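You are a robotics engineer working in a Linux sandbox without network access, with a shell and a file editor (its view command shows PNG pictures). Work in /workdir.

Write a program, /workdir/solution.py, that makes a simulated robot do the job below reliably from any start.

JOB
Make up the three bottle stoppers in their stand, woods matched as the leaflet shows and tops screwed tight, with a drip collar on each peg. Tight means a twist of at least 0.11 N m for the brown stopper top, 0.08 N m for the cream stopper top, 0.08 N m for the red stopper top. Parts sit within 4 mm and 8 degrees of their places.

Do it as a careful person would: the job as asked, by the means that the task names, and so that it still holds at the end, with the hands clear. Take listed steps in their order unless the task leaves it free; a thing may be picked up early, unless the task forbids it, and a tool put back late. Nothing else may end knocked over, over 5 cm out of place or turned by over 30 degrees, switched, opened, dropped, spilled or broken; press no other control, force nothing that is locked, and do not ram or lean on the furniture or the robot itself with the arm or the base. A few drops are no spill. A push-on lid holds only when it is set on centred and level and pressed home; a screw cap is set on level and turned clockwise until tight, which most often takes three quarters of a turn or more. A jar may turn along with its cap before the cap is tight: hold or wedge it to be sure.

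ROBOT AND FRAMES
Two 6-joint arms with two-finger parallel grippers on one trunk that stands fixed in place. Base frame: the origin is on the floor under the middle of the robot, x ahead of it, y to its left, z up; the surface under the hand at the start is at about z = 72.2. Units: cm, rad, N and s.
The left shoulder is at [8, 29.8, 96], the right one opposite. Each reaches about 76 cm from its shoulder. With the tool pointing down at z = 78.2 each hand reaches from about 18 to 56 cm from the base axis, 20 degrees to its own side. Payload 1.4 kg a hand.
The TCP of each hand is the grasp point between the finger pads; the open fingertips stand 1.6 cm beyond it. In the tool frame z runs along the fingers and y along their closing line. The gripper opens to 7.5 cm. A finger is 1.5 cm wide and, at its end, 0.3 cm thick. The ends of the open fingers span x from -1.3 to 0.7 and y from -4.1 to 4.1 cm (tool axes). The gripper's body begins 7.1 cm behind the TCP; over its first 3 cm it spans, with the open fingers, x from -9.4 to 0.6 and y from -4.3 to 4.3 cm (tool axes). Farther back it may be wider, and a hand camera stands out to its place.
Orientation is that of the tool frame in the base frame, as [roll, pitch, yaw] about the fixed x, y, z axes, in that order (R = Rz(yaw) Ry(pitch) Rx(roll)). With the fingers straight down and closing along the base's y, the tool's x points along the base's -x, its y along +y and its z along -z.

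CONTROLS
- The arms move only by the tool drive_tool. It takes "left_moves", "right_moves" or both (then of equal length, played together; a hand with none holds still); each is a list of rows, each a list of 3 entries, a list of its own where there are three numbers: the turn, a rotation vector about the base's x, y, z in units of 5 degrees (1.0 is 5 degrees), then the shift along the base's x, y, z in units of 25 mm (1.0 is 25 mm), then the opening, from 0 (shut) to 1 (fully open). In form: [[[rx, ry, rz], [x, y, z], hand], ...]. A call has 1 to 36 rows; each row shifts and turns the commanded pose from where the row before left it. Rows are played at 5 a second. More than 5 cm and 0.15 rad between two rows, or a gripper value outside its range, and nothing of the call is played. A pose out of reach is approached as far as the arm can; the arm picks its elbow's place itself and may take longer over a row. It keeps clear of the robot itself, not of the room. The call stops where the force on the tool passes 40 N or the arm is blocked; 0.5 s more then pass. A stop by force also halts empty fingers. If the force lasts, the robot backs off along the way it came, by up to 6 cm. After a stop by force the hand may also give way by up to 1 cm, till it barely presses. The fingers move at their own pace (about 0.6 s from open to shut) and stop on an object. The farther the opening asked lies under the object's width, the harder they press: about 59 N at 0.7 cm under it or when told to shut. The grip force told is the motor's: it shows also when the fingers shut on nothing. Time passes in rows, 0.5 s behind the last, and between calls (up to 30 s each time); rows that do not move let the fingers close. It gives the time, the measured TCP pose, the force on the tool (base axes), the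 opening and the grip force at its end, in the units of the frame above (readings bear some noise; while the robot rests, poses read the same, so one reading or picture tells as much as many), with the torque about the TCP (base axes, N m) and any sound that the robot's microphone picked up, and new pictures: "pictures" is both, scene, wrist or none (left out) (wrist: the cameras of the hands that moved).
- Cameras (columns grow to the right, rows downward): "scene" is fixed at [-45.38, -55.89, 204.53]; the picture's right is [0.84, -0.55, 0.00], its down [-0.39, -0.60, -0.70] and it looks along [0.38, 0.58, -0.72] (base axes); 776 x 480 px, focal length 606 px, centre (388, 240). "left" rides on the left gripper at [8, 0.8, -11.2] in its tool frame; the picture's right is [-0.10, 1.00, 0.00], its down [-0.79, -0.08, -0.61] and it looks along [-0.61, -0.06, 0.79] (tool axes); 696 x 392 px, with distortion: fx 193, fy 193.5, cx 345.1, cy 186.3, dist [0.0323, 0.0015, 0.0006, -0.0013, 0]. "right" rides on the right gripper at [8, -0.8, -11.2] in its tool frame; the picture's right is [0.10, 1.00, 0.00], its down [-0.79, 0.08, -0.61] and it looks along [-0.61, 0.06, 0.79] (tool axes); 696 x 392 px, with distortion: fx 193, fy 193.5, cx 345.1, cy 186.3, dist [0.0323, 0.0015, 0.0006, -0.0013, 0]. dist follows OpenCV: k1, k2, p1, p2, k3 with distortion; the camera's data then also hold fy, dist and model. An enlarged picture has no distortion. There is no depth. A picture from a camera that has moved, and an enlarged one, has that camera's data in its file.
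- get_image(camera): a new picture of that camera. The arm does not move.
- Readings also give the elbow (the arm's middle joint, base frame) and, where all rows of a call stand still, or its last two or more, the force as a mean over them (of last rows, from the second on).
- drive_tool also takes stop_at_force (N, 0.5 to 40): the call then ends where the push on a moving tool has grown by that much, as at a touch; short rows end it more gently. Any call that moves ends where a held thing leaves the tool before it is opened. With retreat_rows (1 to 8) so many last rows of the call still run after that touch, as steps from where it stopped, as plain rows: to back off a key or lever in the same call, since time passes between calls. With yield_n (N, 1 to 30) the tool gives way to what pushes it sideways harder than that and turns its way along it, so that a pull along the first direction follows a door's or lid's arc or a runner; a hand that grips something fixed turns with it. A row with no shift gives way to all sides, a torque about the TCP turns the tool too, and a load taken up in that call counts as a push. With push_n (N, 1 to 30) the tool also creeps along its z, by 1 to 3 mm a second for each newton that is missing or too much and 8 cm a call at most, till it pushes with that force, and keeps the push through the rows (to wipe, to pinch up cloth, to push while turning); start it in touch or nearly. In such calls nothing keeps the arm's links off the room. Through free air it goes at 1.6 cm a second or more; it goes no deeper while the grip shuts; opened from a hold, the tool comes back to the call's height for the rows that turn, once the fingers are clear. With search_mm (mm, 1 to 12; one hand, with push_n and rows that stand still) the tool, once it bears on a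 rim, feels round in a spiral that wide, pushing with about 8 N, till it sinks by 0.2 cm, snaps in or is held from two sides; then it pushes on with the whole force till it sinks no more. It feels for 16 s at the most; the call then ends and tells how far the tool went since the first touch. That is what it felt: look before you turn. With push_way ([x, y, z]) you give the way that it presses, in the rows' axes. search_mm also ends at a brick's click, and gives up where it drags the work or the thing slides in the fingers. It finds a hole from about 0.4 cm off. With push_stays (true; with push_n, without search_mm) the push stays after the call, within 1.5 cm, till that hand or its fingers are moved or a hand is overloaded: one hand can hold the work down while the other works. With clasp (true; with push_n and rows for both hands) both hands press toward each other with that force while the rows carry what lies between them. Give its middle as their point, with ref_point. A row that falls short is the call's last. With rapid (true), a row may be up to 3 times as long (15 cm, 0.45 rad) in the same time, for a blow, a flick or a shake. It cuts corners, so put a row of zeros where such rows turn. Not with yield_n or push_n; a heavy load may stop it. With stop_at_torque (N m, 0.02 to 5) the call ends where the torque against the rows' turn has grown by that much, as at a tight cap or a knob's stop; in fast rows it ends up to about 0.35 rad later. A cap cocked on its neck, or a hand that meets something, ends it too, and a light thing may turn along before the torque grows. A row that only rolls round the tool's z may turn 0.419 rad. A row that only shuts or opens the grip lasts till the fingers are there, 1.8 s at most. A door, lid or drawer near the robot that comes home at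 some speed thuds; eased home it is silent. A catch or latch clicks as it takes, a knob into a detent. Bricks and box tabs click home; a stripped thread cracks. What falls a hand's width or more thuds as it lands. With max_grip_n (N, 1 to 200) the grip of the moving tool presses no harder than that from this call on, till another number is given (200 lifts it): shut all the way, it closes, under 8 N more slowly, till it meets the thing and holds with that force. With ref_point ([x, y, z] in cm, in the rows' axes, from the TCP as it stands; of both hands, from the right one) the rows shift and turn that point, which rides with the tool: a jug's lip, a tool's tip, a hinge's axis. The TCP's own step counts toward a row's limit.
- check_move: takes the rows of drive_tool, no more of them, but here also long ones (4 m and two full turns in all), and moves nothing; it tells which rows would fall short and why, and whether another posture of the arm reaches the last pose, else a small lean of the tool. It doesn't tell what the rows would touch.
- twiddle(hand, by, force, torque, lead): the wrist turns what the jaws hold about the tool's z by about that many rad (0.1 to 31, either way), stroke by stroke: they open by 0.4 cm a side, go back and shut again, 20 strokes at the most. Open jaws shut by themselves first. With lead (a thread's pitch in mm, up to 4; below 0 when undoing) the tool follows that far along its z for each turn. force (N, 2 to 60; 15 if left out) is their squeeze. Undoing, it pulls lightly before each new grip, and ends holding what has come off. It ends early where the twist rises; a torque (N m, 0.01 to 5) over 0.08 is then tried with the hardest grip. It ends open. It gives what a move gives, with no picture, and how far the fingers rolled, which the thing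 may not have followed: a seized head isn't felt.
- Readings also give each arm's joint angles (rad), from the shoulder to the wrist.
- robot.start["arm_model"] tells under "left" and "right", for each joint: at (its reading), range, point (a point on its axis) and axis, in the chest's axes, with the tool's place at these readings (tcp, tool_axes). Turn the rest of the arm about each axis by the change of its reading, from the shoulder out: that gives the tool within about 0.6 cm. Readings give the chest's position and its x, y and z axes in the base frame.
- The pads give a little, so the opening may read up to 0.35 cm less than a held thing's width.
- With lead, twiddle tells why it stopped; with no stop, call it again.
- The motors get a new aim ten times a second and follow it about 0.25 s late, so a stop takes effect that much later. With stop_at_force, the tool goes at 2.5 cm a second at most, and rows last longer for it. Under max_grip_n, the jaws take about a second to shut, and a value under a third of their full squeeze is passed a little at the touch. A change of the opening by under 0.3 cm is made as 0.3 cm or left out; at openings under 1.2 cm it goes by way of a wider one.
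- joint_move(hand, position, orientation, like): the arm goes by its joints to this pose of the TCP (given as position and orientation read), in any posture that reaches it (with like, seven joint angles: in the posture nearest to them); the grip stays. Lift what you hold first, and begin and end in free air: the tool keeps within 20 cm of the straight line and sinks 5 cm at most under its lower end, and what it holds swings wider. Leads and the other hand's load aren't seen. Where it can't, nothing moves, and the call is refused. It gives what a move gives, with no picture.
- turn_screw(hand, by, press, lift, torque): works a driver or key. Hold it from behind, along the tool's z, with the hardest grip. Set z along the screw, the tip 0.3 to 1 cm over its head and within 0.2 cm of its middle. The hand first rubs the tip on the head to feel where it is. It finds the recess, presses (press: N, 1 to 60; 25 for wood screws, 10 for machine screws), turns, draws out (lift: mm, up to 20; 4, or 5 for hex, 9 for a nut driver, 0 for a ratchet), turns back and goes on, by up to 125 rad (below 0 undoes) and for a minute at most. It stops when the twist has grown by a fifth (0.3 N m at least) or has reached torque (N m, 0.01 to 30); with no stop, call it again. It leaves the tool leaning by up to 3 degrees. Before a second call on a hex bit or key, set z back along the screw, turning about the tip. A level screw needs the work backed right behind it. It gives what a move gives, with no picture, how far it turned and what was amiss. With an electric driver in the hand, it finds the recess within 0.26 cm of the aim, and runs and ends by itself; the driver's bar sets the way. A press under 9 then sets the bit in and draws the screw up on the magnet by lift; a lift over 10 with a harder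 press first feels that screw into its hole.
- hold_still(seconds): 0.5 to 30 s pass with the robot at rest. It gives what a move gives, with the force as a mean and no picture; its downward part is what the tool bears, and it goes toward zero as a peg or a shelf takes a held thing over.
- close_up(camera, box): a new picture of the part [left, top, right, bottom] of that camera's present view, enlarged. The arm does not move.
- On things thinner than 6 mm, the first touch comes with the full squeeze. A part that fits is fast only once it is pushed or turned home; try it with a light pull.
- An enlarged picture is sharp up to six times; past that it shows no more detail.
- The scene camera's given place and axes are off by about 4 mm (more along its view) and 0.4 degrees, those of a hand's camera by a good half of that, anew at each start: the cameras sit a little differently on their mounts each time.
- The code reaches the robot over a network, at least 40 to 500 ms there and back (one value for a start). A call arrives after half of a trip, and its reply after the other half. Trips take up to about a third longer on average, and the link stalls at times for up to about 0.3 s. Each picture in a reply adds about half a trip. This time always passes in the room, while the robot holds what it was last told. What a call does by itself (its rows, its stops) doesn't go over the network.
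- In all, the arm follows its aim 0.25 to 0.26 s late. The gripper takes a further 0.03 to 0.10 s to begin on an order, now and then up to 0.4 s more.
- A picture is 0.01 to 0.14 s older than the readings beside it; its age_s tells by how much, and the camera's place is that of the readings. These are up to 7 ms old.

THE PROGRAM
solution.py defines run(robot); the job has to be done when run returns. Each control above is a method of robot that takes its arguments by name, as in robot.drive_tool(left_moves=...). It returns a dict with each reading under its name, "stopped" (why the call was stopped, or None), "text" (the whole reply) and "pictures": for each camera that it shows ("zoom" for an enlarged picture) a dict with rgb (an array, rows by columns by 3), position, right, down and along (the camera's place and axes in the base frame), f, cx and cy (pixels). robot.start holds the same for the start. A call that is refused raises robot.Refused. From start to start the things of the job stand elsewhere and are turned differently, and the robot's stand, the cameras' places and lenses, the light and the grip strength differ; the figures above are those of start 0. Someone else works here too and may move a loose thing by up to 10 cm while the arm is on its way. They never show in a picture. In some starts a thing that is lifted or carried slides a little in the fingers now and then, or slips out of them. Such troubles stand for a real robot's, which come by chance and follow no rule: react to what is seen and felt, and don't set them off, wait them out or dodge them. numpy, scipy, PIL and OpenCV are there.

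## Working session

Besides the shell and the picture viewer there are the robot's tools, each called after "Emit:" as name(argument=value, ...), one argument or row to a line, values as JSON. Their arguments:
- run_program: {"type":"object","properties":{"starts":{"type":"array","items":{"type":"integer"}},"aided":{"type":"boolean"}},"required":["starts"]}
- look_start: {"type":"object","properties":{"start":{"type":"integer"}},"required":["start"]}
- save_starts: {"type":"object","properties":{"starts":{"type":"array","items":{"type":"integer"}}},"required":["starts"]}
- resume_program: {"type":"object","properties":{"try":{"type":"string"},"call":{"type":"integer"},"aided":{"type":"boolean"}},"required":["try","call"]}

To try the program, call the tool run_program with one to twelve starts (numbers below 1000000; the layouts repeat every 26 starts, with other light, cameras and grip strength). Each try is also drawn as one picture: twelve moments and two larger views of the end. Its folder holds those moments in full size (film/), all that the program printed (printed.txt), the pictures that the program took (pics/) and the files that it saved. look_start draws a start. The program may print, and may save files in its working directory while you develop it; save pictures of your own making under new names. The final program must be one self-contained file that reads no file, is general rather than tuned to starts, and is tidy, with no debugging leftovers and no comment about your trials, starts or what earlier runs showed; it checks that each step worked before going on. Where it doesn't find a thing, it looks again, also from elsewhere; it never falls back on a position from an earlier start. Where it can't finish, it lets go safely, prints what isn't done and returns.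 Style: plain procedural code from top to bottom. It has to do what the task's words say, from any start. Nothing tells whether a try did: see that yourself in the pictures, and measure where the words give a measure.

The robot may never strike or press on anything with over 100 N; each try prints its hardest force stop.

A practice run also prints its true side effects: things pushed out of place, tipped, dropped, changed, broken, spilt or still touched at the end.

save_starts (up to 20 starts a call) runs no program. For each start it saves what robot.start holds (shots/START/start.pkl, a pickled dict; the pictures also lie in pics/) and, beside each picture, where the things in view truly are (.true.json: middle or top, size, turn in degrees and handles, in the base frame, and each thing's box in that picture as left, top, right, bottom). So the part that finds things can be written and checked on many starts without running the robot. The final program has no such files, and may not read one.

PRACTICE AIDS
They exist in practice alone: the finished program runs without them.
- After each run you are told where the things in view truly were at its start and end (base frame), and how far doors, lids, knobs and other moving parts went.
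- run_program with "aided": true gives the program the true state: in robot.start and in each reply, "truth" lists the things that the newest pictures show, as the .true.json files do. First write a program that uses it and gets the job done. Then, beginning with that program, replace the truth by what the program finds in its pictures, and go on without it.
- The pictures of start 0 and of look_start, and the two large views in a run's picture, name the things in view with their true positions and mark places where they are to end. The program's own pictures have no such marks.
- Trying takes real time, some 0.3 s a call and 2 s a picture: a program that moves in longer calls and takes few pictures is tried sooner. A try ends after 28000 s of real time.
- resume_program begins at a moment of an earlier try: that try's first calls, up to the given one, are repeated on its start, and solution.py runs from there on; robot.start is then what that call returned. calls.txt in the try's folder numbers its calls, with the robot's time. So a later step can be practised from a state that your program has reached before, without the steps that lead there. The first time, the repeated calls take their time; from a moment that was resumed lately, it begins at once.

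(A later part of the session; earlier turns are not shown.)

```bash
cd /workdir && cat src/d_motion.py src/e_looking.py
```

```text
# ---------------------------------------------------------------- keeping clear

# The middle of the pads, in tool axes.
PAD = np.array([-0.05, 0.0, 1.0])

# Balls that fill a finger: height along the tool, radius, and places along the tool's x.
FINGER = [(1.45, 0.15, (0.55, 0.1, -0.4)), (0.8, 0.22, (0.5, -0.3, -1.05)), (0.0, 0.28, (0.45, -0.6, -1.7)),
          (-1.0, 0.38, (0.35, -0.7, -1.7, -2.6)), (-2.0, 0.6, (0.1, -1.2, -2.4, -3.4)),
          (-3.3, 0.85, (-0.1, -1.8, -3.5, -5.2)), (-5.1, 1.2, (-0.5, -2.8, -5.0, -6.8, -8.4))]
PALM = ([(x, y, -7.8, 1.3) for x in (0, -2.7, -5.4, -8.1) for y in (-4.8, -2.4, 0, 2.4, 4.8)]
        + [(-4.4, 0, -11.5, 3.0), (-4.4, 0, -16.6, 4.0), (-4.4, 0, -22.0, 4.5), (2, 0, -12, 1.5), (5.5, 0, -12.5, 1.5)])


def hand_balls(hand, opening):
    """Rows of centre and radius, in tool axes, of balls that fill a hand at an opening (or at many)."""
    fingers = [(x, side * r, z, r) for z, r, xs in FINGER for x in xs for side in (-1, 1)]
    balls = np.array(fingers + PALM + [(9, 0.8 * SIDE[hand], -12.5, 1.9)])
    balls[:, 3] += 0.025 * np.linalg.norm(balls[:, :3] - PAD, axis=1)
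    apart = np.zeros_like(balls)
    apart[:len(fingers), 1] = np.sign(balls[:len(fingers), 1]) / 2
    return balls + np.multiply.outer(opening, apart)


def gaps(poses, balls, but=()):
    """For each pose, the least gap from the balls to the surfaces below and to everything else."""
    points = poses[0][..., None, :] + balls[..., :3] @ np.swapaxes(poses[1], -1, -2)
    local = in_stand_axes(points)
    below = np.minimum(points[..., 2] - TABLE, box_distance(points, BOARD))
    below = np.minimum(below, np.where((np.abs(local[..., :2]) < STAND[1][:2]).all(-1), local[..., 2] - STAND[1][2], 99))
    beside = np.minimum(box_distance(points, RACK), box_distance(local, (STAND[0], STAND[1] - 0.6 * UP)))
    beside = np.minimum(beside, body_distance(points) - 1.5)
    low, high = points.reshape(-1, 3).min(0) - 12, points.reshape(-1, 3).max(0) + 12
    for shape, pose in known_things(but):
        if (pose[0] > low).all() and (pose[0] < high).all():
            beside = np.minimum(beside, part_distance(points, shape, pose))
    if world['leaflet'] is not None:
        beside = np.minimum(beside, box_distance((points - world['leaflet'][0]) @ world['leaflet'][1], LEAFLET))
    return (below - balls[..., 3]).min(-1), (beside - balls[..., 3]).min(-1)


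def loaded_balls(hand):
    arm = arms[hand]
    balls = hand_balls(hand, max(arm['opening'], arm['width']))
    if arm['held'] is None:
        return balls
    points = arm['hold'][0] + skin(arm['held']['shape']) @ arm['hold'][1].T
    return np.vstack([balls, np.c_[points, np.zeros(len(points))]])


# ---------------------------------------------------------------- moving

LEAD = np.array([0.8, 0.8, 1.3, 0.04, 0.04, 0.04])
STIFFNESS = np.array([8000, 8000, 8000, 1000, 1000, 1000])


def joint_path(start, goal):
    return np.linspace(start, goal, int(np.abs(goal - start).max() / 0.06) + 2)


def route(hand, goal):
    """Joint angles that lead to the goal by way of raised poses, keeping well clear of everything."""
    arm = arms[hand]
    balls = loaded_balls(hand)

    def clear(q):
        below, beside = gaps(link_frames(hand, q, arm['errors'])[-1], balls)
        return np.minimum(0.4 * below, beside)

    def raised(q):
        pose = link_frames(hand, q, arm['errors'])[-1]
        back = unit((shoulder(hand) - pose[0]) * (1, 1, 0))
        lifts = [rough_joints(hand, shifted(pose, up * UP + pull * back))
                 for up, pull in ((3, 0), (6, 0), (6, 3), (10, 0), (10, 4), (14, 2), (14, 8), (20, 12))]
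        return [q] + [lift for lift in lifts if joint_room(lift) > 0.02]

    def fault(a, b, ends):
        path = joint_path(a, b)
        places = link_frames(hand, path, arm['errors'])[-1][0]
        wanted = np.min([gap - 0.15 + 0.2 * np.linalg.norm((places - place) * (1.5, 1.5, 0.2), axis=1)
                         for place, gap in ends], 0)
        return max(0.0, (np.minimum(wanted, 3.0) - clear(path)).max())

    ends = [(link_frames(hand, q, arm['errors'])[-1][0], clear(q)) for q in (arm['q'], goal)]
    ups = [(q, fault(arm['q'], q, ends)) for q in raised(arm['q'])]
    downs = [(q, fault(q, goal, ends)) for q in raised(goal)]
    ways = [(30 * (f + g) + np.abs(np.diff([arm['q'], a, b, goal], axis=0)).max(1).sum(), a, b)
            for a, f in ups for b, g in downs]
    best = (math.inf,)
    for cost, a, b in sorted(ways, key=lambda way: way[0]):
        if cost < best[0]:
            best = min(best, (cost + 30 * fault(a, b, ends), a, b), key=lambda way: way[0])
    dev_log('  route', hand, best[0]) if best[0] > 8 else None  #dev
    if best[0] > 60:
        raise Trouble('no clear way for the arm')
    return [arm['q'], best[1], best[2], goal]


def travel_to_joints(hand, goal):
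    stops = route(hand, goal)
    readings = []
    for a, b in zip(stops, stops[1:]):
        if np.abs(a - b).max() > 1e-6:
            readings += list(zip(*link_frames(hand, joint_path(a, b)[1:])[-1]))
    if readings:
        drive(hand, readings)


def travel(hand, pose):
    """Brings the TCP to a pose through free air."""
    q = reach(hand, pose)[0]
    if joint_room(q) < 0:
        raise Trouble('a pose is out of reach')
    travel_to_joints(hand, q)


def move(hand, pose, pace=0.4):
    """Moves the TCP straight to a pose; the aim keeps its lead over the reading, which makes up for sag and friction."""
    arm = arms[hand]
    q, reading = reach(hand, pose)
    if not np.isfinite(q).all():
        raise Trouble('a pose is out of reach')
    lead = np.clip(difference(arm['reading'], arm['aim']), -LEAD, LEAD)
    drive(hand, [nudged(reading, lead)], pace, rests=0)


def nudge(hand, step, pace=0.4):
    """Shifts the aim by a step that is given in the board frame."""
    arm = arms[hand]
    drive(hand, [shifted(arm['aim'], step @ correction(hand, arm['q'])[1])], pace, rests=0)


def steer(hand, local, goal, heights):
    """Works a point of the tool down to each height over a goal, taking out what it strays at every step."""
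    for height in heights:
        tool = tool_pose(hand)
        miss = goal + height * UP - tool[0] - tool[1] @ local
        if np.linalg.norm(miss[:2]) > 0.04 or abs(miss[2]) > 0.12:
            nudge(hand, miss * (0.85, 0.85, 1.0 if abs(miss[2]) > 0.12 else 0.0))
            dev_log('  steer', height, miss, '->', goal + height * UP - tool_pose(hand)[0] - tool_pose(hand)[1] @ local)  #dev


def grip(hand, opening, force=FULL_GRIP):
    arms[hand]['opening'] = opening
    return drive(hand, [], max_grip_n=force)


def pressing(hand, pose, point, push):
    """The aim under which the tool, held up at a pose, pushes with a force (N) at a point."""
    q = reach(hand, pose)[0]
    if not np.isfinite(q).all():
        raise Trouble('a pose is out of reach')
    frames = link_frames(hand, q + np.vstack([np.zeros(6), 1e-4 * np.eye(6)]), arms[hand]['errors'])[-1]
    slopes = np.array([difference((frames[0][0], frames[1][0]), (p, r)) for p, r in zip(*frames)][1:]) / 1e-4
    torques = slopes @ np.r_[push, np.cross(point - pose[0], push)]
    return link_frames(hand, q + torques / STIFFNESS)[-1]
# ---------------------------------------------------------------- looking round

# For the left arm, mirrored for the right: x, y, z, heading and lean; the first in the base frame.
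PARKED = (22, 48, 97, 35, 0)
FIRST_LOOKS = [(33, 17, 97, -15, 8), (30, 8, 97, -30, 5), (36, 26, 97, -25, 15), (28, 22, 101, 10, 10), (36, 6, 99, -50, 15)]
ROUND = [(-12, 28, 19, -5, -8), (-3, 35, 18, -35, 0), (4, 27, 18, -10, 5), (3, 16, 18, 35, 10), (4, 5, 19, -25, 10),
         (-7, 6, 20, -70, 0), (-9, 18, 20, 55, 0)]


def mirrored(hand, x, y, z, heading, lean):
    return np.array([x, y * SIDE[hand], z], float), tool_axes(heading * SIDE[hand], lean)


def swing_to(hand, q):
    """Goes straight by the joints, high above everything."""
    drive(hand, list(zip(*link_frames(hand, joint_path(arms[hand]['q'], q)[1:])[-1])))


def park(hand):
    q = solve_joints(hand, mirrored(hand, *PARKED))
    if np.abs(q - arms[hand]['q']).max() > 0.1:
        (travel_to_joints if arms[hand]['sightings'] else swing_to)(hand, q)


def things_in_view():
    return known_things() + [(arm['held']['shape'], compose(tool_pose(hand), arm['hold']))
                             for hand, arm in arms.items() if arm['held'] is not None]


def carried(place, stand):
    """Where a thing at this pose gets to when the stand is moved."""
    on_it = (np.abs(in_stand_axes(place[0])) < (1, 12, 9)).all()
    return compose(stand, compose(inverse(world['stand']), place)) if on_it else place


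def stand_outline(pose, view):
    """The points and tangents of the edges that the stand and its pegs would show at a pose."""
    origin = view['eye'][0]
    things = [(shape, carried(place, pose)) for shape, place in things_in_view()]
    edges = visible_edges(view, placed_edges(STAND_EDGES, pose))[:, :6]
    edges = edges[~hidden_by(things, edges[:, :3], origin)]
    for peg in things[:len(PEGS)]:
        points, tangents, shown = outline(*peg, origin)
        shown &= in_sight(view, points) & ~hidden_by(things[len(PEGS):], points, origin)
        edges = np.vstack([edges, np.c_[points, tangents][shown][::2]])
    return edges[:, :3], edges[:, 3:]


def search_stand(view, spread):
    """The pose within a spread of x, y and turn in which the stand lays its edges on the strongest gradients."""
    points, tangents = stand_outline(world['stand'], view)
    ends = in_stand_axes(np.array([points, points + 0.02 * tangents]))[:, None]
    tensors = gradients(view, 1.5)

    def poses(trials):
        return compose(world['stand'], (trials * (1, 1, 0), about_z(trials[..., 2])))

    def score(trials):
        places, axes = poses(trials)
        pixels, ahead = project(view, places[:, None] + ends @ np.swapaxes(axes, 1, 2))
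        y, x = np.moveaxis(unit(ahead - pixels) * (-1, 1), -1, 0)
        tensor = sample(tensors, pixels)
        across = np.sqrt(np.abs(tensor[..., 0] * x * x + 2 * tensor[..., 1] * x * y + tensor[..., 2] * y * y))
        return (across / (across + 7) * in_frame(view, pixels)).mean(1) - 0.01 * np.linalg.norm(trials * (1, 1, 10), axis=1)

    return poses(search_on_table(score, np.zeros(3), np.array(spread))[0])


def follow_stand(view):
    """The stand is loose: where the picture shows it off its place, it is found anew, with all that sits in it."""
    old = world['stand']
    if len(stand_outline(old, view)[0]) < 45 or np.linalg.norm(view['eye'][0] - old[0]) > 32:
        return
    doubt = doubt_along(np.eye(3), (0.2, 0.2, 0.08), (0.003, 0.003, 0.02))
    for spread in (None, (2, 2, 0.15), (11, 11, 0.4)):
        start = search_stand(view, spread) if spread else old
        pose, share, count = fit_edges(stand_outline, start, [view], doubt, (0.4, 0.3, 0.2, 0.15, 0.15))
        dev_log('  follow', spread, share, count, difference(old, pose) * [1, 1, 1, 57, 57, 57]) if spread or share < 0.55 else None  #dev
        if share > 0.55 and count >= 40:
            break
    else:
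        return
    new = pose[0] * (1, 1, 0), about_z(math.atan2(pose[1][1, 0], pose[1][0, 0]))
    shown = stand_outline(new, view)[0]
    if np.linalg.norm(in_stand_axes(shown) - (shown - new[0]) @ new[1], axis=1).mean() > 0.45:
        dev_log('STAND', new[0], math.degrees(math.atan2(new[1][1, 0], new[1][0, 0])), share, count, dev_stand())  #dev
        for part in world['parts']:
            if part['pose'] is not None:
                part['pose'] = carried(part['pose'], new)
        world['stand'] = new


def look(hand):
    view = photograph(hand)
    if len(arms[hand]['sightings']) > len(ROUND):
        follow_stand(view)
    view['sighted'] = sight(view)
    return view


def find_board(hand):
    for place in FIRST_LOOKS:
        swing_to(hand, solve_joints(hand, mirrored(hand, *place)))
        view = look(hand)
        if view['sighted']:
            return view
    raise Trouble('the parts board was not found')


def look_round(hand):
    """Wide pictures of the hand's half of the board, from other places in each survey."""
    park(OTHER[hand])
    views = [] if arms[hand]['sightings'] else [find_board(hand)]
    for x, y, z, heading, lean in ROUND + math.sin(2 * world['surveys']) * np.array([2, 4, 0, 25, 0]):
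        poses = [mirrored(hand, x, y, z, heading, lean + more) for more in range(0, 50, 5)]
        for pose in [pose for pose in poses if joint_room(reach(hand, pose)[0]) > 0.05
                     and gaps(pose, hand_balls(hand, FULL_OPENING))[1] > 0.5][:1]:
            travel(hand, pose)
            views.append(look(hand))
    arms[hand]['sample view'] = views[-1]
    return views


def viewpoints(hand):
    """Reachable poses clear of everything, each with the view that the camera would have."""
    x, y, heading, lean = np.array(list(itertools.product(range(-18, 15, 8), range(-6, 45, 8), range(-90, 91, 30),
                                                          (-12, 8, 28)))).T
    poses = np.c_[x, y * SIDE[hand], np.full(len(x), 16.0)], tool_axes(heading, lean)
    q = rough_joints(hand, poses)
    usable = (joint_room(q) > 0.1) & (np.minimum(*gaps(poses, hand_balls(hand, FULL_OPENING))) > 4)
    model = arms[hand]['sample view']
    mount = compose(inverse(model['tool']), model['eye'])
    return [(pose, angles, dict(model, eye=compose(pose, mount)))
            for pose, angles in zip(zip(poses[0][usable], poses[1][usable]), q[usable])]


def inspect(hand, spots, times=3, closely=True):
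    """Pictures of each spot from several sides."""
    if not spots:
        return []
    park(OTHER[hand])
    spots = np.array(spots)
    corners = spots[:, None] + np.array([[2.5, 0, 0], [-2.5, 0, 0], [0, 2.5, 0], [0, -2.5, 0], [0, 0, 4]])
    choices = viewpoints(hand)
    backs = np.array([view['eye'][0] for _, _, view in choices])[:, None] - spots
    far, backs = np.linalg.norm(backs, axis=2), unit(backs)
    worth = np.array([(in_picture(view, corners).all(1) & in_sight(view, spots + 0.5 * UP)) for _, _, view in choices])
    worth = worth * np.minimum(1, 28 / far) * (0.4 + 0.6 * backs[..., 2]) * (far < 45)
    seen, views = np.zeros(len(spots)), []
    for _ in range(3 * times):
        gains = worth * (seen < times)
        ways = np.array([np.abs(q - arms[hand]['q']).max() for _, q, _ in choices])
        best = (gains.sum(1) / (1 + 0.15 * ways)).argmax()
        if gains[best].max() < 0.15:
            break
        travel(hand, choices[best][0])
        views.append(look(hand))
        wide, zooms = views[-1], []
        for i in np.nonzero(gains[best] > 0.15)[0]:
            if closely and not any(in_picture(zoom, corners[i]).all() for zoom in zooms):
                zooms.append(close_up(wide, spots[i] + UP, 5.0))
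            seen[i] += 1
            worth[:, i] *= np.minimum(1, np.linalg.norm(backs[:, i] - backs[best, i], axis=1) / 0.55)
        views += zooms
    return views


def nearer_hand(point):
    return min(SIDE, key=lambda hand: np.linalg.norm((shoulder(hand) - point)[:2]))


def take_stock(hand, views):
    """Looks closer at what the wide pictures show, beginning with this hand, till the lost parts are found."""
    tried = []
    for _ in range(4):
        if not lost_parts():
            break
        spots = busy_spots([view for view in views if not view['enlarged']], known_things())
        spots = [spot for spot in spots if all(np.linalg.norm(spot - other) > 1.5 for other in tried)][:len(lost_parts()) + 2]
        tried += spots
        for looker in (hand, OTHER[hand]):
            mine = [spot for spot in spots if nearer_hand(spot) == looker]
            if mine and lost_parts():
                views = views + inspect(looker, mine)
                recognise(views, mine)
                hand = looker


def survey():
    """Ties both arms to the board and finds the leaflet and the parts."""
    views = []
    for hand in SIDE:
        first = not arms[hand]['sightings']
        if first and arms[OTHER[hand]]['sightings']:
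            arms[hand].update(foot=arms[OTHER[hand]]['errors'][0], foot_spread=np.array([1.5, 1.5, 0.7, 0.008, 0.008, 0.02]))
            calibrate(hand)
        own = look_round(hand)
        if first:
            measure_mount(hand, own)
        views += own
    world['surveys'] += 1
    find_leaflet(views)
    take_stock('right', views)
```

```bash
cd /workdir && cat src/f_planning.py src/g_handling.py
```

```text
# ---------------------------------------------------------------- choosing grasps

# The height on each shape's axis where the pads take it, and the tilts at which it may be put down.
WAISTS = {'cone': 4.7, 'ring': 0.9, 'collar': 1.2, 'red top': 2.15, 'brown top': 2.7, 'cream top': 1.9}
RESTS = {'cone': (91,), 'ring': (0, 20), 'collar': (0, 20), 'red top': (0, 87), 'brown top': (0, 72), 'cream top': (0, 90)}
WAISTS.update({shape: height + WAISTS[top] for shape, (top, height) in TOP_HEIGHTS.items()})
RESTS.update({shape: (82,) for shape in TOP_HEIGHTS})
REVERSIBLE = ('ring', 'collar')
SPARE = 1.5
REGRASP = 3.0
STROKE = 60


def tool_turns(cants, leans):
    """Tool axes of every heading and these leans, with the closing line so many degrees off level."""
    heading, cant, lean = np.radians(np.array(list(itertools.product(range(0, 360, 15), cants, leans))).T)
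    return about_z(heading) @ about_x(cant) @ about_y(-lean) @ POINTING_DOWN


# Far parts leave a narrow choice of leans, between the arm's reach and the camera's meeting the board.
LEVEL_TURNS = tool_turns([0], range(-35, 66, 5))
ALL_TURNS = tool_turns([0, -10, 10, -20, 20, -28, 28], [*range(-35, 41, 5), *np.arange(42, 53, 1.5), 55, 60, 65])


def waist(shape, pose):
    return pose[0] + WAISTS[shape] * pose[1][..., 2]


def lacking(have, least, ample):
    """The cost of having little room: none where it is ample, 1 at the least that will do, endless below that."""
    return np.where(have < least, np.inf, (np.maximum(ample - have, 0) / (ample - least)) ** 2)


def pose_costs(hand, poses, openings, but):
    """The cost of coming down to each tool pose, and how far short of it the fingers have to stop."""
    room = np.minimum(*[joint_room(rough_joints(hand, shifted(poses, height * UP))) for height in (0, 6)])
    costs, short = 3 * lacking(room, 0.04, 0.3), np.zeros(len(room))
    rows = np.nonzero(np.isfinite(costs) & (poses[1][:, 2, 2] < -0.25))[0]
    costs[np.setdiff1d(np.arange(len(room)), rows)] = np.inf
    if len(rows):
        balls = hand_balls(hand, np.broadcast_to(openings, room.shape)[rows])
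        below, beside = gaps((poses[0][rows], poses[1][rows]), balls, but)
        above = gaps((poses[0][rows] + 2.5 * UP, poses[1][rows]), balls, but)[1]
        short[rows] = np.maximum(0.2 - below, 0)
        costs[rows] += 2 * lacking(0.55 - short[rows], 0, 0.5) + 3 * lacking(np.minimum(beside, above), 0.2, 1.3)
    return costs, short


def pinches(shape, pose, turns):
    """The tool poses that take a part under these turns, the openings that they need and the cost of their skew."""
    centre, closing = waist(shape, pose), turns[:, :, 1]
    across = (pose[0] + skin(shape) @ pose[1].T - centre) @ closing.T
    low, high = across.min(0), across.max(0)
    skew = np.arcsin(np.minimum(np.abs(closing @ pose[1][:, 2]), 1))
    costs = 4 * np.sin(2 * skew) ** 2 + skew + 6 * closing[:, 2] ** 2 + lacking(FULL_OPENING - high + low, 1.2, SPARE)
    places = centre + closing * (low + high)[:, None] / 2 - turns @ PAD
    return (places, turns), np.minimum(high - low + SPARE, FULL_OPENING), costs


def lies_in_hand(shape, axis, turns):
    """A number for the way that a part's axis lies in the hand under each turn."""
    x, y, z = (axis @ turns).T
    way = np.where(z > 0, -1, 1) if shape in REVERSIBLE else 1
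    lean, skew = np.degrees([np.arctan2(-way * x, -way * z), np.arcsin(np.clip(way * y, -1, 1))])
    return (np.rint(lean / 5) % 72 * 13 + np.rint(skew / 15) + 6).astype(int)


def seat_costs(hand, shape, seat, poses, openings, but):
    """The cost of seating a part from each tool pose. A top needs room for a stroke; the camera should look aslant."""
    costs = []
    for stroke in np.radians(np.linspace(0, -STROKE, 4)) if kind(shape) == 'top' else [0.0]:
        swung = compose((seat[0], about_z(stroke)), shifted(poses, -seat[0]))
        costs.append(pose_costs(hand, swung, openings, but)[0])
    return np.mean(costs, 0) + 1.5 * (1 + poses[1][:, 2, 2]) + 30 * np.maximum(poses[1][:, 2, 0], 0) ** 2


def clear_spots(part):
    """Places spread over the board where there is room to put a part down."""
    grid = np.array([(x, y, 1.5) for x in np.arange(-11, 11.1, 2) for y in np.arange(-35, 35.1, 2)])
    room = gaps((grid, np.eye(3)), np.zeros((1, 4)), [part])[1] - length(part['shape']) / 2
    spots = []
    for i in np.argsort(0.12 * grid[:, 0] - np.minimum(room, 6)):
        if room[i] > 2.0 and all(np.linalg.norm(grid[i, :2] - spot[:2]) > 8 for spot in spots):
            spots.append(grid[i] * (1, 1, 0))
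    return spots[:14]


def poses_on_spot(shape, spot, tilt):
    """The poses of every heading in which a tilted part touches the board with its waist over a spot."""
    lying = about_y(math.radians(tilt))
    centre = spot - ((skin(shape) - WAISTS[shape] * UP) @ lying.T)[:, 2].min() * UP
    return [(centre - WAISTS[shape] * axes[:, 2], axes) for axes in about_z(np.radians(range(0, 360 if tilt else 1, 15))) @ lying]


def way_stations(part):
    """Resting poses to put a part down in, each with the cost of every turn of either hand there."""
    shape, stations = part['shape'], []
    for spot, tilt in itertools.product(clear_spots(part), RESTS[shape]):
        poses = poses_on_spot(shape, spot, tilt)
        costs = {hand: pose_costs(hand, (waist(shape, poses[0]) - LEVEL_TURNS @ PAD, LEVEL_TURNS), 6.5, [part])[0] for hand in SIDE}
        for pose in poses:
            skewed = pinches(shape, pose, LEVEL_TURNS)[2] + 0.5 * (0 < tilt < 45)
            stations.append(dict(pose=pose, costs={hand: costs[hand] + skewed for hand in SIDE},
                                 lies=lies_in_hand(shape, pose[1][:, 2], LEVEL_TURNS)))
    return stations


def plan(part, seat):
    """The first grasp of the cheapest way to a seat, by way of stations where no one grasp serves at both ends.

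    Grasps like those that have failed on the part cost more.
    """
    shape, pose = part['shape'], part['pose']
    turns = about_z(math.atan2(pose[1][1, 2], pose[1][0, 2])) @ ALL_TURNS
    poses, openings, skewed = pinches(shape, pose, turns)
    lies = lies_in_hand(shape, pose[1][:, 2], turns)
    seated, widths, _ = pinches(shape, shifted(seat, 0.4 * UP), LEVEL_TURNS)
    starts, to_come, stations = {}, {}, []
    for hand in SIDE:
        costs, short = pose_costs(hand, poses, openings, [part])
        for axes in [axes for other, taker, axes in world['failed'] if other is part and taker == hand]:
            costs = costs + 4 * np.exp(5 * (np.einsum('ijk,jk->i', turns, axes) - 3))
        starts[hand] = costs, short
        to_come[hand] = np.full(72 * 13, np.inf)
        np.minimum.at(to_come[hand], lies_in_hand(shape, UP, LEVEL_TURNS),
                      seat_costs(hand, shape, seat, seated, widths - 0.7, [part]))

    def cheapest():
        totals = {hand: starts[hand][0] + skewed + to_come[hand][lies] for hand in SIDE}
        return min((totals[hand].min(), hand, totals[hand].argmin()) for hand in SIDE)

    if cheapest()[0] > REGRASP:
        stations = way_stations(part)
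        for _ in range(3):
            for station in stations:
                station['to come'] = REGRASP + min((station['costs'][hand] + to_come[hand][station['lies']]).min() for hand in SIDE)
            for station, hand in itertools.product(stations, SIDE):
                np.minimum.at(to_come[hand], station['lies'], station['costs'][hand] + station['to come'])
    cost, hand, i = cheapest()
    return dict(cost=cost, hand=hand, pose=(poses[0][i] + starts[hand][1][i] * UP, turns[i]), opening=openings[i], stations=stations)


def holding_poses(hold, pose, step=10):
    """The tool poses that bring a held part to a pose, all round its axis."""
    spins = about_z(np.radians(np.arange(0, 360, step)))
    return compose((pose[0], pose[1] @ spins), inverse(hold))


def best_station(hand, part, hold, stations):
    """The cost, the part's pose and the tool's pose for putting a held part down where it is best taken on from."""
    best = math.inf, None, None
    for station in sorted(stations, key=lambda station: station['to come']):
        if station['to come'] < best[0]:
            poses = holding_poses(hold, station['pose'])
            costs, short = pose_costs(hand, poses, 6.5, [part])
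            i = costs.argmin()
            if costs[i] + station['to come'] < best[0]:
                best = costs[i] + station['to come'], station['pose'], (poses[0][i] + short[i] * UP, poses[1][i])
    return best


def best_seating(hand, part, hold, seat):
    """The cost and the tool's pose for bringing a held part to its seat."""
    poses = holding_poses(hold, shifted(seat, 0.4 * UP))
    costs = seat_costs(hand, part['shape'], seat, poses, 2 * max(r for r, _ in PROFILES[part['shape']]) + 0.8, [part])
    i = costs.argmin()
    return costs[i], (poses[0][i] - 0.4 * UP, poses[1][i])
# ---------------------------------------------------------------- handling a part

HOVER = 5.5
GRIP = 40
EMPTY = 0.8
# The ways that a part may have moved between the pads: along the tool's x and z, and round the closing line.
SLIDES = [(0.7, 0, 0), (-0.7, 0, 0), (0, 0.8, 0), (0, 0, 0.15), (0, 0, -0.15), (0, 0, 0.35), (0, 0, -0.35)]


def title(part):
    return part['shape'] if ' ' in part['shape'] else f"{part['wood']} {part['shape']}"


def enlarge(view, shape, pose):
    return close_up(view, middle(shape, pose), max(length(shape) / 2, 2.0) + 1.2)


def confirm(hand, part):
    """Measures from close by where a loose part lies; it counts as lost where it is not found there."""
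    shape, pose = part['shape'], part['pose']
    zoom = enlarge(look(hand), shape, pose)
    upright = angle_between(pose[1][:, 2], UP) < 8
    guesses = [(pose[0], np.eye(3))] if upright else [pose] + [reversed_pose(shape, pose)] * (kind(shape) == 'top')
    doubt = doubt_along(np.eye(3), (0.3, 0.3, 0.12), (0.005,) * 3 if upright else (0.05, 0.05, 0.15))
    fits = [fit_part(shape, guess, [zoom], doubt, others=known_things([part])) for guess in guesses]
    found, share, count = max(fits, key=lambda fit: fit[1] + 0.05 * (fit is fits[0]))
    dev_log('confirm', title(part), [round(fit[1], 2) for fit in fits], count, 'moved', middle(shape, found) - middle(shape, pose), dev_miss(part, found))  #dev
    dev_shot('confirm', zoom, [(shape, found)])  #dev
    if share < ENOUGH[kind(shape)] - 0.05 or count < 25:
        part['sure'] = False
        raise Trouble(f'the {title(part)} is not where it was')
    part['pose'] = found


def check_hold(hand, view, spread):
    """Measures how the part lies in the hand; a larger slide or turn has to fit clearly better. Tells the enlarged picture."""
    arm = arms[hand]
    shape, tool = arm['held']['shape'], view['tool']
    expected = compose(tool, arm['hold'])
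    zoom = enlarge(view, shape, expected)
    lean = 0.01 if shape in REVERSIBLE else 0.4 * spread
    doubt = doubt_along(tool[1], (spread, 0.3 * spread, spread), (0.4 * lean, lean, 0.4 * lean))
    slides = [(0, 0, 0)] + SLIDES
    starts = [shifted(turned(expected, tool[0] + tool[1] @ PAD, rotation(tool[1][:, 1] * turn)), tool[1] @ (x, 0, z))
              for x, z, turn in slides]
    fits = [fit_part(shape, start, [unmasked(zoom)], doubt) for start in starts]
    pose, share, count = max(fits, key=lambda fit: fit[1] * fit[2] * (1.25 if fit is fits[0] else 1))
    dev_keep('hold', zoom, shape=shape, expected=expected, spread=spread, tool=tool)  #dev
    dev_log('SLID', [round(float(fit[1] * fit[2])) for fit in fits]) if pose is not fits[0][0] else None  #dev
    dev_log('hold', title(arm['held']), share, count, 'slid', (middle(shape, pose) - middle(shape, expected)) @ tool[1], np.degrees(np.cross(expected[1][:, 2], pose[1][:, 2]) @ tool[1]), dev_miss(arm['held'], pose), 'ray', unit(pose[0] - view['eye'][0]))  #dev
    dev_shot('hold', zoom, [(shape, pose)])  #dev
    if share > 0.25:
        arm['hold'] = compose(inverse(tool), pose)
    return zoom


def pick_up(part, seat):
    """Takes a part on the cheapest way to its seat; tells the plan."""
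    shape = part['shape']
    for _ in range(3):
        way, before = plan(part, seat), part['pose']
        if way['cost'] == math.inf:
            raise Trouble(f'no grasp was found for the {title(part)}')
        hand = way['hand']
        dev_log('PLAN', title(part), hand, way['cost'], dev_turn(way['pose']), 'opening', way['opening'], 'stations', len(way['stations']))  #dev
        world['grasp'] = part, hand, way['pose'][1]
        park(OTHER[hand])
        arms[hand]['opening'] = way['opening']
        travel(hand, shifted(way['pose'], HOVER * UP))
        confirm(hand, part)
        step = waist(shape, part['pose']) - waist(shape, before)
        if np.linalg.norm(step) < 0.8 and angle_between(before[1][:, 2], part['pose'][1][:, 2]) < 8:
            break
    else:
        raise Trouble(f'the {title(part)} does not lie still')
    arm, grasp = arms[hand], shifted(way['pose'], step * (1, 1, 0))
    part['sure'] = False
    move(hand, shifted(grasp, 2.8 * UP))
    steer(hand, np.zeros(3), grasp[0], (0.9, 0.1))
    if np.linalg.norm(tool_pose(hand)[0] - grasp[0]) > 0.7:
        raise Trouble(f'the fingers did not get down to the {title(part)}')
    grip(hand, 0, GRIP)
    hold = compose(inverse(tool_pose(hand)), part['pose'])
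    dev_log('gripped', arm['width'], 'of', way['opening'] - SPARE, 'waist', waist(shape, hold))  #dev
    narrowest = min(2 * max(r for r, _ in PROFILES[shape]), length(shape))
    if not narrowest - 0.8 < arm['width'] < way['opening'] - 0.3:
        raise Trouble(f'the fingers did not close on the {title(part)}')
    if shape in REVERSIBLE and hold[1][2, 2] > 0:
        hold = reversed_pose(shape, hold)
    arm.update(held=part, hold=shifted(hold, (0, -waist(shape, hold)[1], 0)))
    part.update(pose=None, place=None, sure=True)
    move(hand, shifted(grasp, HOVER * UP))
    check_hold(hand, look(hand), 0.3)
    return way


def let_go(hand):
    """Opens the fingers a little and lifts them clear."""
    arm = arms[hand]
    grip(hand, min(arm['width'] + 1.0, FULL_OPENING))
    arm['held'] = None
    move(hand, shifted(tool_pose(hand), HOVER * UP))


def put_down(hand, pose, tool):
    """Lays the held part on the board."""
    part = arms[hand]['held']
    dev_log('PUT DOWN', title(part), dev_turn(tool), middle(part['shape'], pose))  #dev
    travel(hand, shifted(tool, 3 * UP))
    move(hand, shifted(tool, 1.0 * UP))
    steer(hand, np.zeros(3), tool[0], (0.3, -0.1))
    part['pose'] = pose
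    let_go(hand)
    if angle_between(pose[1][:, 2], UP) < 45:
        part['pose'] = middle(part['shape'], pose) * (1, 1, 0), np.eye(3)
    confirm(hand, part)


def fetch(part, place):
    """Brings a part into a hand in such a way that it can be seated; tells the hand and its pose at the seat."""
    for _ in range(4):
        lay = part['pose']
        way = pick_up(part, seat_pose(part['shape'], place))
        hand = way['hand']
        cost, tool = best_seating(hand, part, arms[hand]['hold'], seat_pose(part['shape'], place))
        detour = best_station(hand, part, arms[hand]['hold'], way['stations'] + [{'pose': lay, 'to come': 20.0}])
        dev_log('seating', cost, dev_turn(tool), 'detour', detour[0])  #dev
        if cost < detour[0]:
            return hand, tool
        if detour[0] == math.inf:
            break
        put_down(hand, *detour[1:])
    raise Trouble(f'the {title(part)} could not be taken the right way round')


# ---------------------------------------------------------------- seating a part

def find_entry(hand, shape, place):
    """Measures in one view how the part lies in the hand and where the hole, stud or peg is that it goes to."""
    view = look(hand)
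    check_hold(hand, view, 0.15)
    y = (PEGS if shape == 'collar' else HOLES)[place]
    stand, share, count = fit_edges(stand_outline, world['stand'], [view],
                                    doubt_along(np.eye(3), (0.2, 0.2, 0.1), (0.003, 0.003, 0.01)), (0.4, 0.3, 0.2, 0.15))
    dev_log('  stand', share, count, difference(world['stand'], stand) * [1, 1, 1, 57, 57, 57])  #dev
    entry = compose(stand, (np.array([0, y, ENTRY[kind(shape)]]), np.eye(3)))[0]
    zoom = close_up(view, entry, 3.0)
    doubt = doubt_along(np.eye(3), (0.05,) * 3, (0.003,) * 3)
    if kind(shape) in ('cone', 'stopper'):
        pose, share, count = fit_edges(stand_outline, stand, [zoom], doubt, (0.15, 0.1, 0.1))
        seen = compose(pose, (np.array([0, y, ENTRY[kind(shape)]]), np.eye(3)))[0]
        dev_shot('entry', zoom, [], pose)  #dev
    else:
        target, foot = ('peg', STAND[1][2]) if shape == 'collar' else ('cone', SEATED['cone'])
        expected = compose(stand, (np.array([0, y, foot]), np.eye(3)))
        others = [(other, pose) for other, pose in things_in_view()
                  if other != target or np.linalg.norm(pose[0] - expected[0]) > 2]
        pose, share, count = fit_part(target, expected, [zoom], doubt, (0.2, 0.15, 0.1, 0.1), others)
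        seen = pose[0] + pose[1][:, 2] * (ENTRY[kind(shape)] - foot)
        dev_shot('entry', zoom, [(target, pose)])  #dev
    dev_log('  entry', share, count, seen - entry, 'nominal', seen - on_stand(y, ENTRY[kind(shape)])[0])  #dev
    return seen if share > 0.3 else entry


def foot_of_held(hand):
    return compose(tool_pose(hand), arms[hand]['hold'])[0]


def level_over(hand, point):
    """Moves the held part upright to a point."""
    tool = tool_pose(hand)
    foot, axes = compose(tool, arms[hand]['hold'])
    move(hand, shifted(turned(tool, foot, swing(axes[:, 2], UP)), point - foot))


# Where the pecks come down, outward from the shoulder and to the side. A part that is pressed on a rim slides outward.
PECKS = [(-0.12, 0), (-0.12, 0), (-0.15, -0.13), (-0.15, 0.13), (0.08, 0), (-0.3, 0), (-0.12, -0.23), (-0.12, 0.23), (0.1, -0.12),
         (0.1, 0.12)]


def insert(hand, place, tool):
    """Sets the held part over its hole, stud or peg, pecks till it sinks, and lowers it to its seat."""
    arm = arms[hand]
    shape = arm['held']['shape']
    depth = ENTRY[kind(shape)] - SEATED[kind(shape)]
    travel(hand, shifted(tool, (depth + 2.0) * UP))
    entry = find_entry(hand, shape, place)
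    level_over(hand, entry + 1.3 * UP)
    outward = unit((entry - shoulder(hand)) * (1, 1, 0))
    sideways = np.cross(UP, outward)
    for i, (out, side) in enumerate(PECKS):
        if i % 2 == 0:
            entry = find_entry(hand, shape, place)
        goal = entry + out * outward + side * sideways
        steer(hand, arm['hold'][0], goal, (0.9, 0.5))
        for _ in range(2):
            stray = (goal - foot_of_held(hand)) @ sideways
            if abs(stray) > 0.08:
                nudge(hand, stray * sideways)
        free, height = arm['aim'], foot_of_held(hand)[2] - entry[2]
        dev_log('peck', i, 'from', (foot_of_held(hand) - entry) @ np.array([outward, sideways, UP]).T)  #dev
        nudge(hand, -(height + 1.2) * UP, 0.15)
        for _ in range(4):
            miss = entry + side * sideways - foot_of_held(hand)
            dev_log('   at', (foot_of_held(hand) - entry) @ np.array([outward, sideways, UP]).T)  #dev
            if miss[2] > 0.35:
                drive(hand, [shifted(free, -(height + depth + 0.3) * UP)], 0.2, rests=0)
                return entry
            nudge(hand, unit(miss * (1, 1, 0)) * np.clip(1.5 * np.linalg.norm(miss[:2]), 0.15, 0.35), 0.2)
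        drive(hand, [shifted(free, 1.2 * UP)], 0.4, rests=0)
    raise Trouble(f"the {title(arm['held'])} does not go on")


def press_home(hand, entry):
    """Pushes the held part down till it is at the height of its seat."""
    shape = arms[hand]['held']['shape']
    for _ in range(4):
        left = foot_of_held(hand)[2] - entry[2] + ENTRY[kind(shape)] - SEATED[kind(shape)]
        dev_log('  home', foot_of_held(hand) - entry, left)  #dev
        if left < 0.15:
            break
        nudge(hand, -min(left + 0.3, 1.0) * UP, 0.2)


def fit_at_seat(part, place, views):
    """Looks for a part on or over its seat. Notes its pose, none where it is not there, and its place if it sits well."""
    shape = part['shape']
    seat = seat_pose(shape, place)
    others = [thing for thing in known_things([part]) if np.linalg.norm((thing[1][0] - seat[0])[:2]) > 2]
    snug = doubt_along(np.eye(3), (0.1, 0.1, 0.05), (0.01, 0.01, 0.01))
    askew = doubt_along(np.eye(3), (0.1, 0.1, 0.3), (0.05, 0.05, 0.01))
    fits = [fit_part(shape, seat, views, snug, others=others)]
    fits += [fit_part(shape, shifted(seat, height * UP), views, askew, others=others)
             for height in np.linspace(0, ENTRY[kind(shape)] - SEATED[kind(shape)], 4)]
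    pose, share, count = max(fits, key=lambda fit: fit[1] + 0.12 * (fit is fits[0]))
    dev_keep('seat', views[0], shape=shape, seat=seat, others=others, stand=world['stand']) if views else None  #dev
    dev_log('SEATED?', title(part), place, [round(fit[1], 2) for fit in fits], count, pose[0] - seat[0], angle_between(pose[1][:, 2], UP), dev_miss(part, seat))  #dev
    dev_shot('seated', views[0], [(shape, pose)]) if views else None  #dev
    part.update(pose=pose if share > ENOUGH[kind(shape)] - 0.08 else None, place=None)
    if part['pose'] is not None and np.linalg.norm(pose[0] - seat[0]) < 0.45 and angle_between(pose[1][:, 2], UP) < 8:
        part.update(pose=seat, place=None if kind(shape) == 'top' else place)


def set_in_place(hand, place, tool):
    part = arms[hand]['held']
    press_home(hand, insert(hand, place, tool))
    seat = seat_pose(part['shape'], place)
    part.update(pose=seat, sure=False)
    let_go(hand)
    fit_at_seat(part, place, [enlarge(look(hand), part['shape'], seat)])
    if part['place'] is None:
        part['pose'] = seat
        raise Trouble(f'the {title(part)} does not sit at its place')
    part['sure'] = True
```

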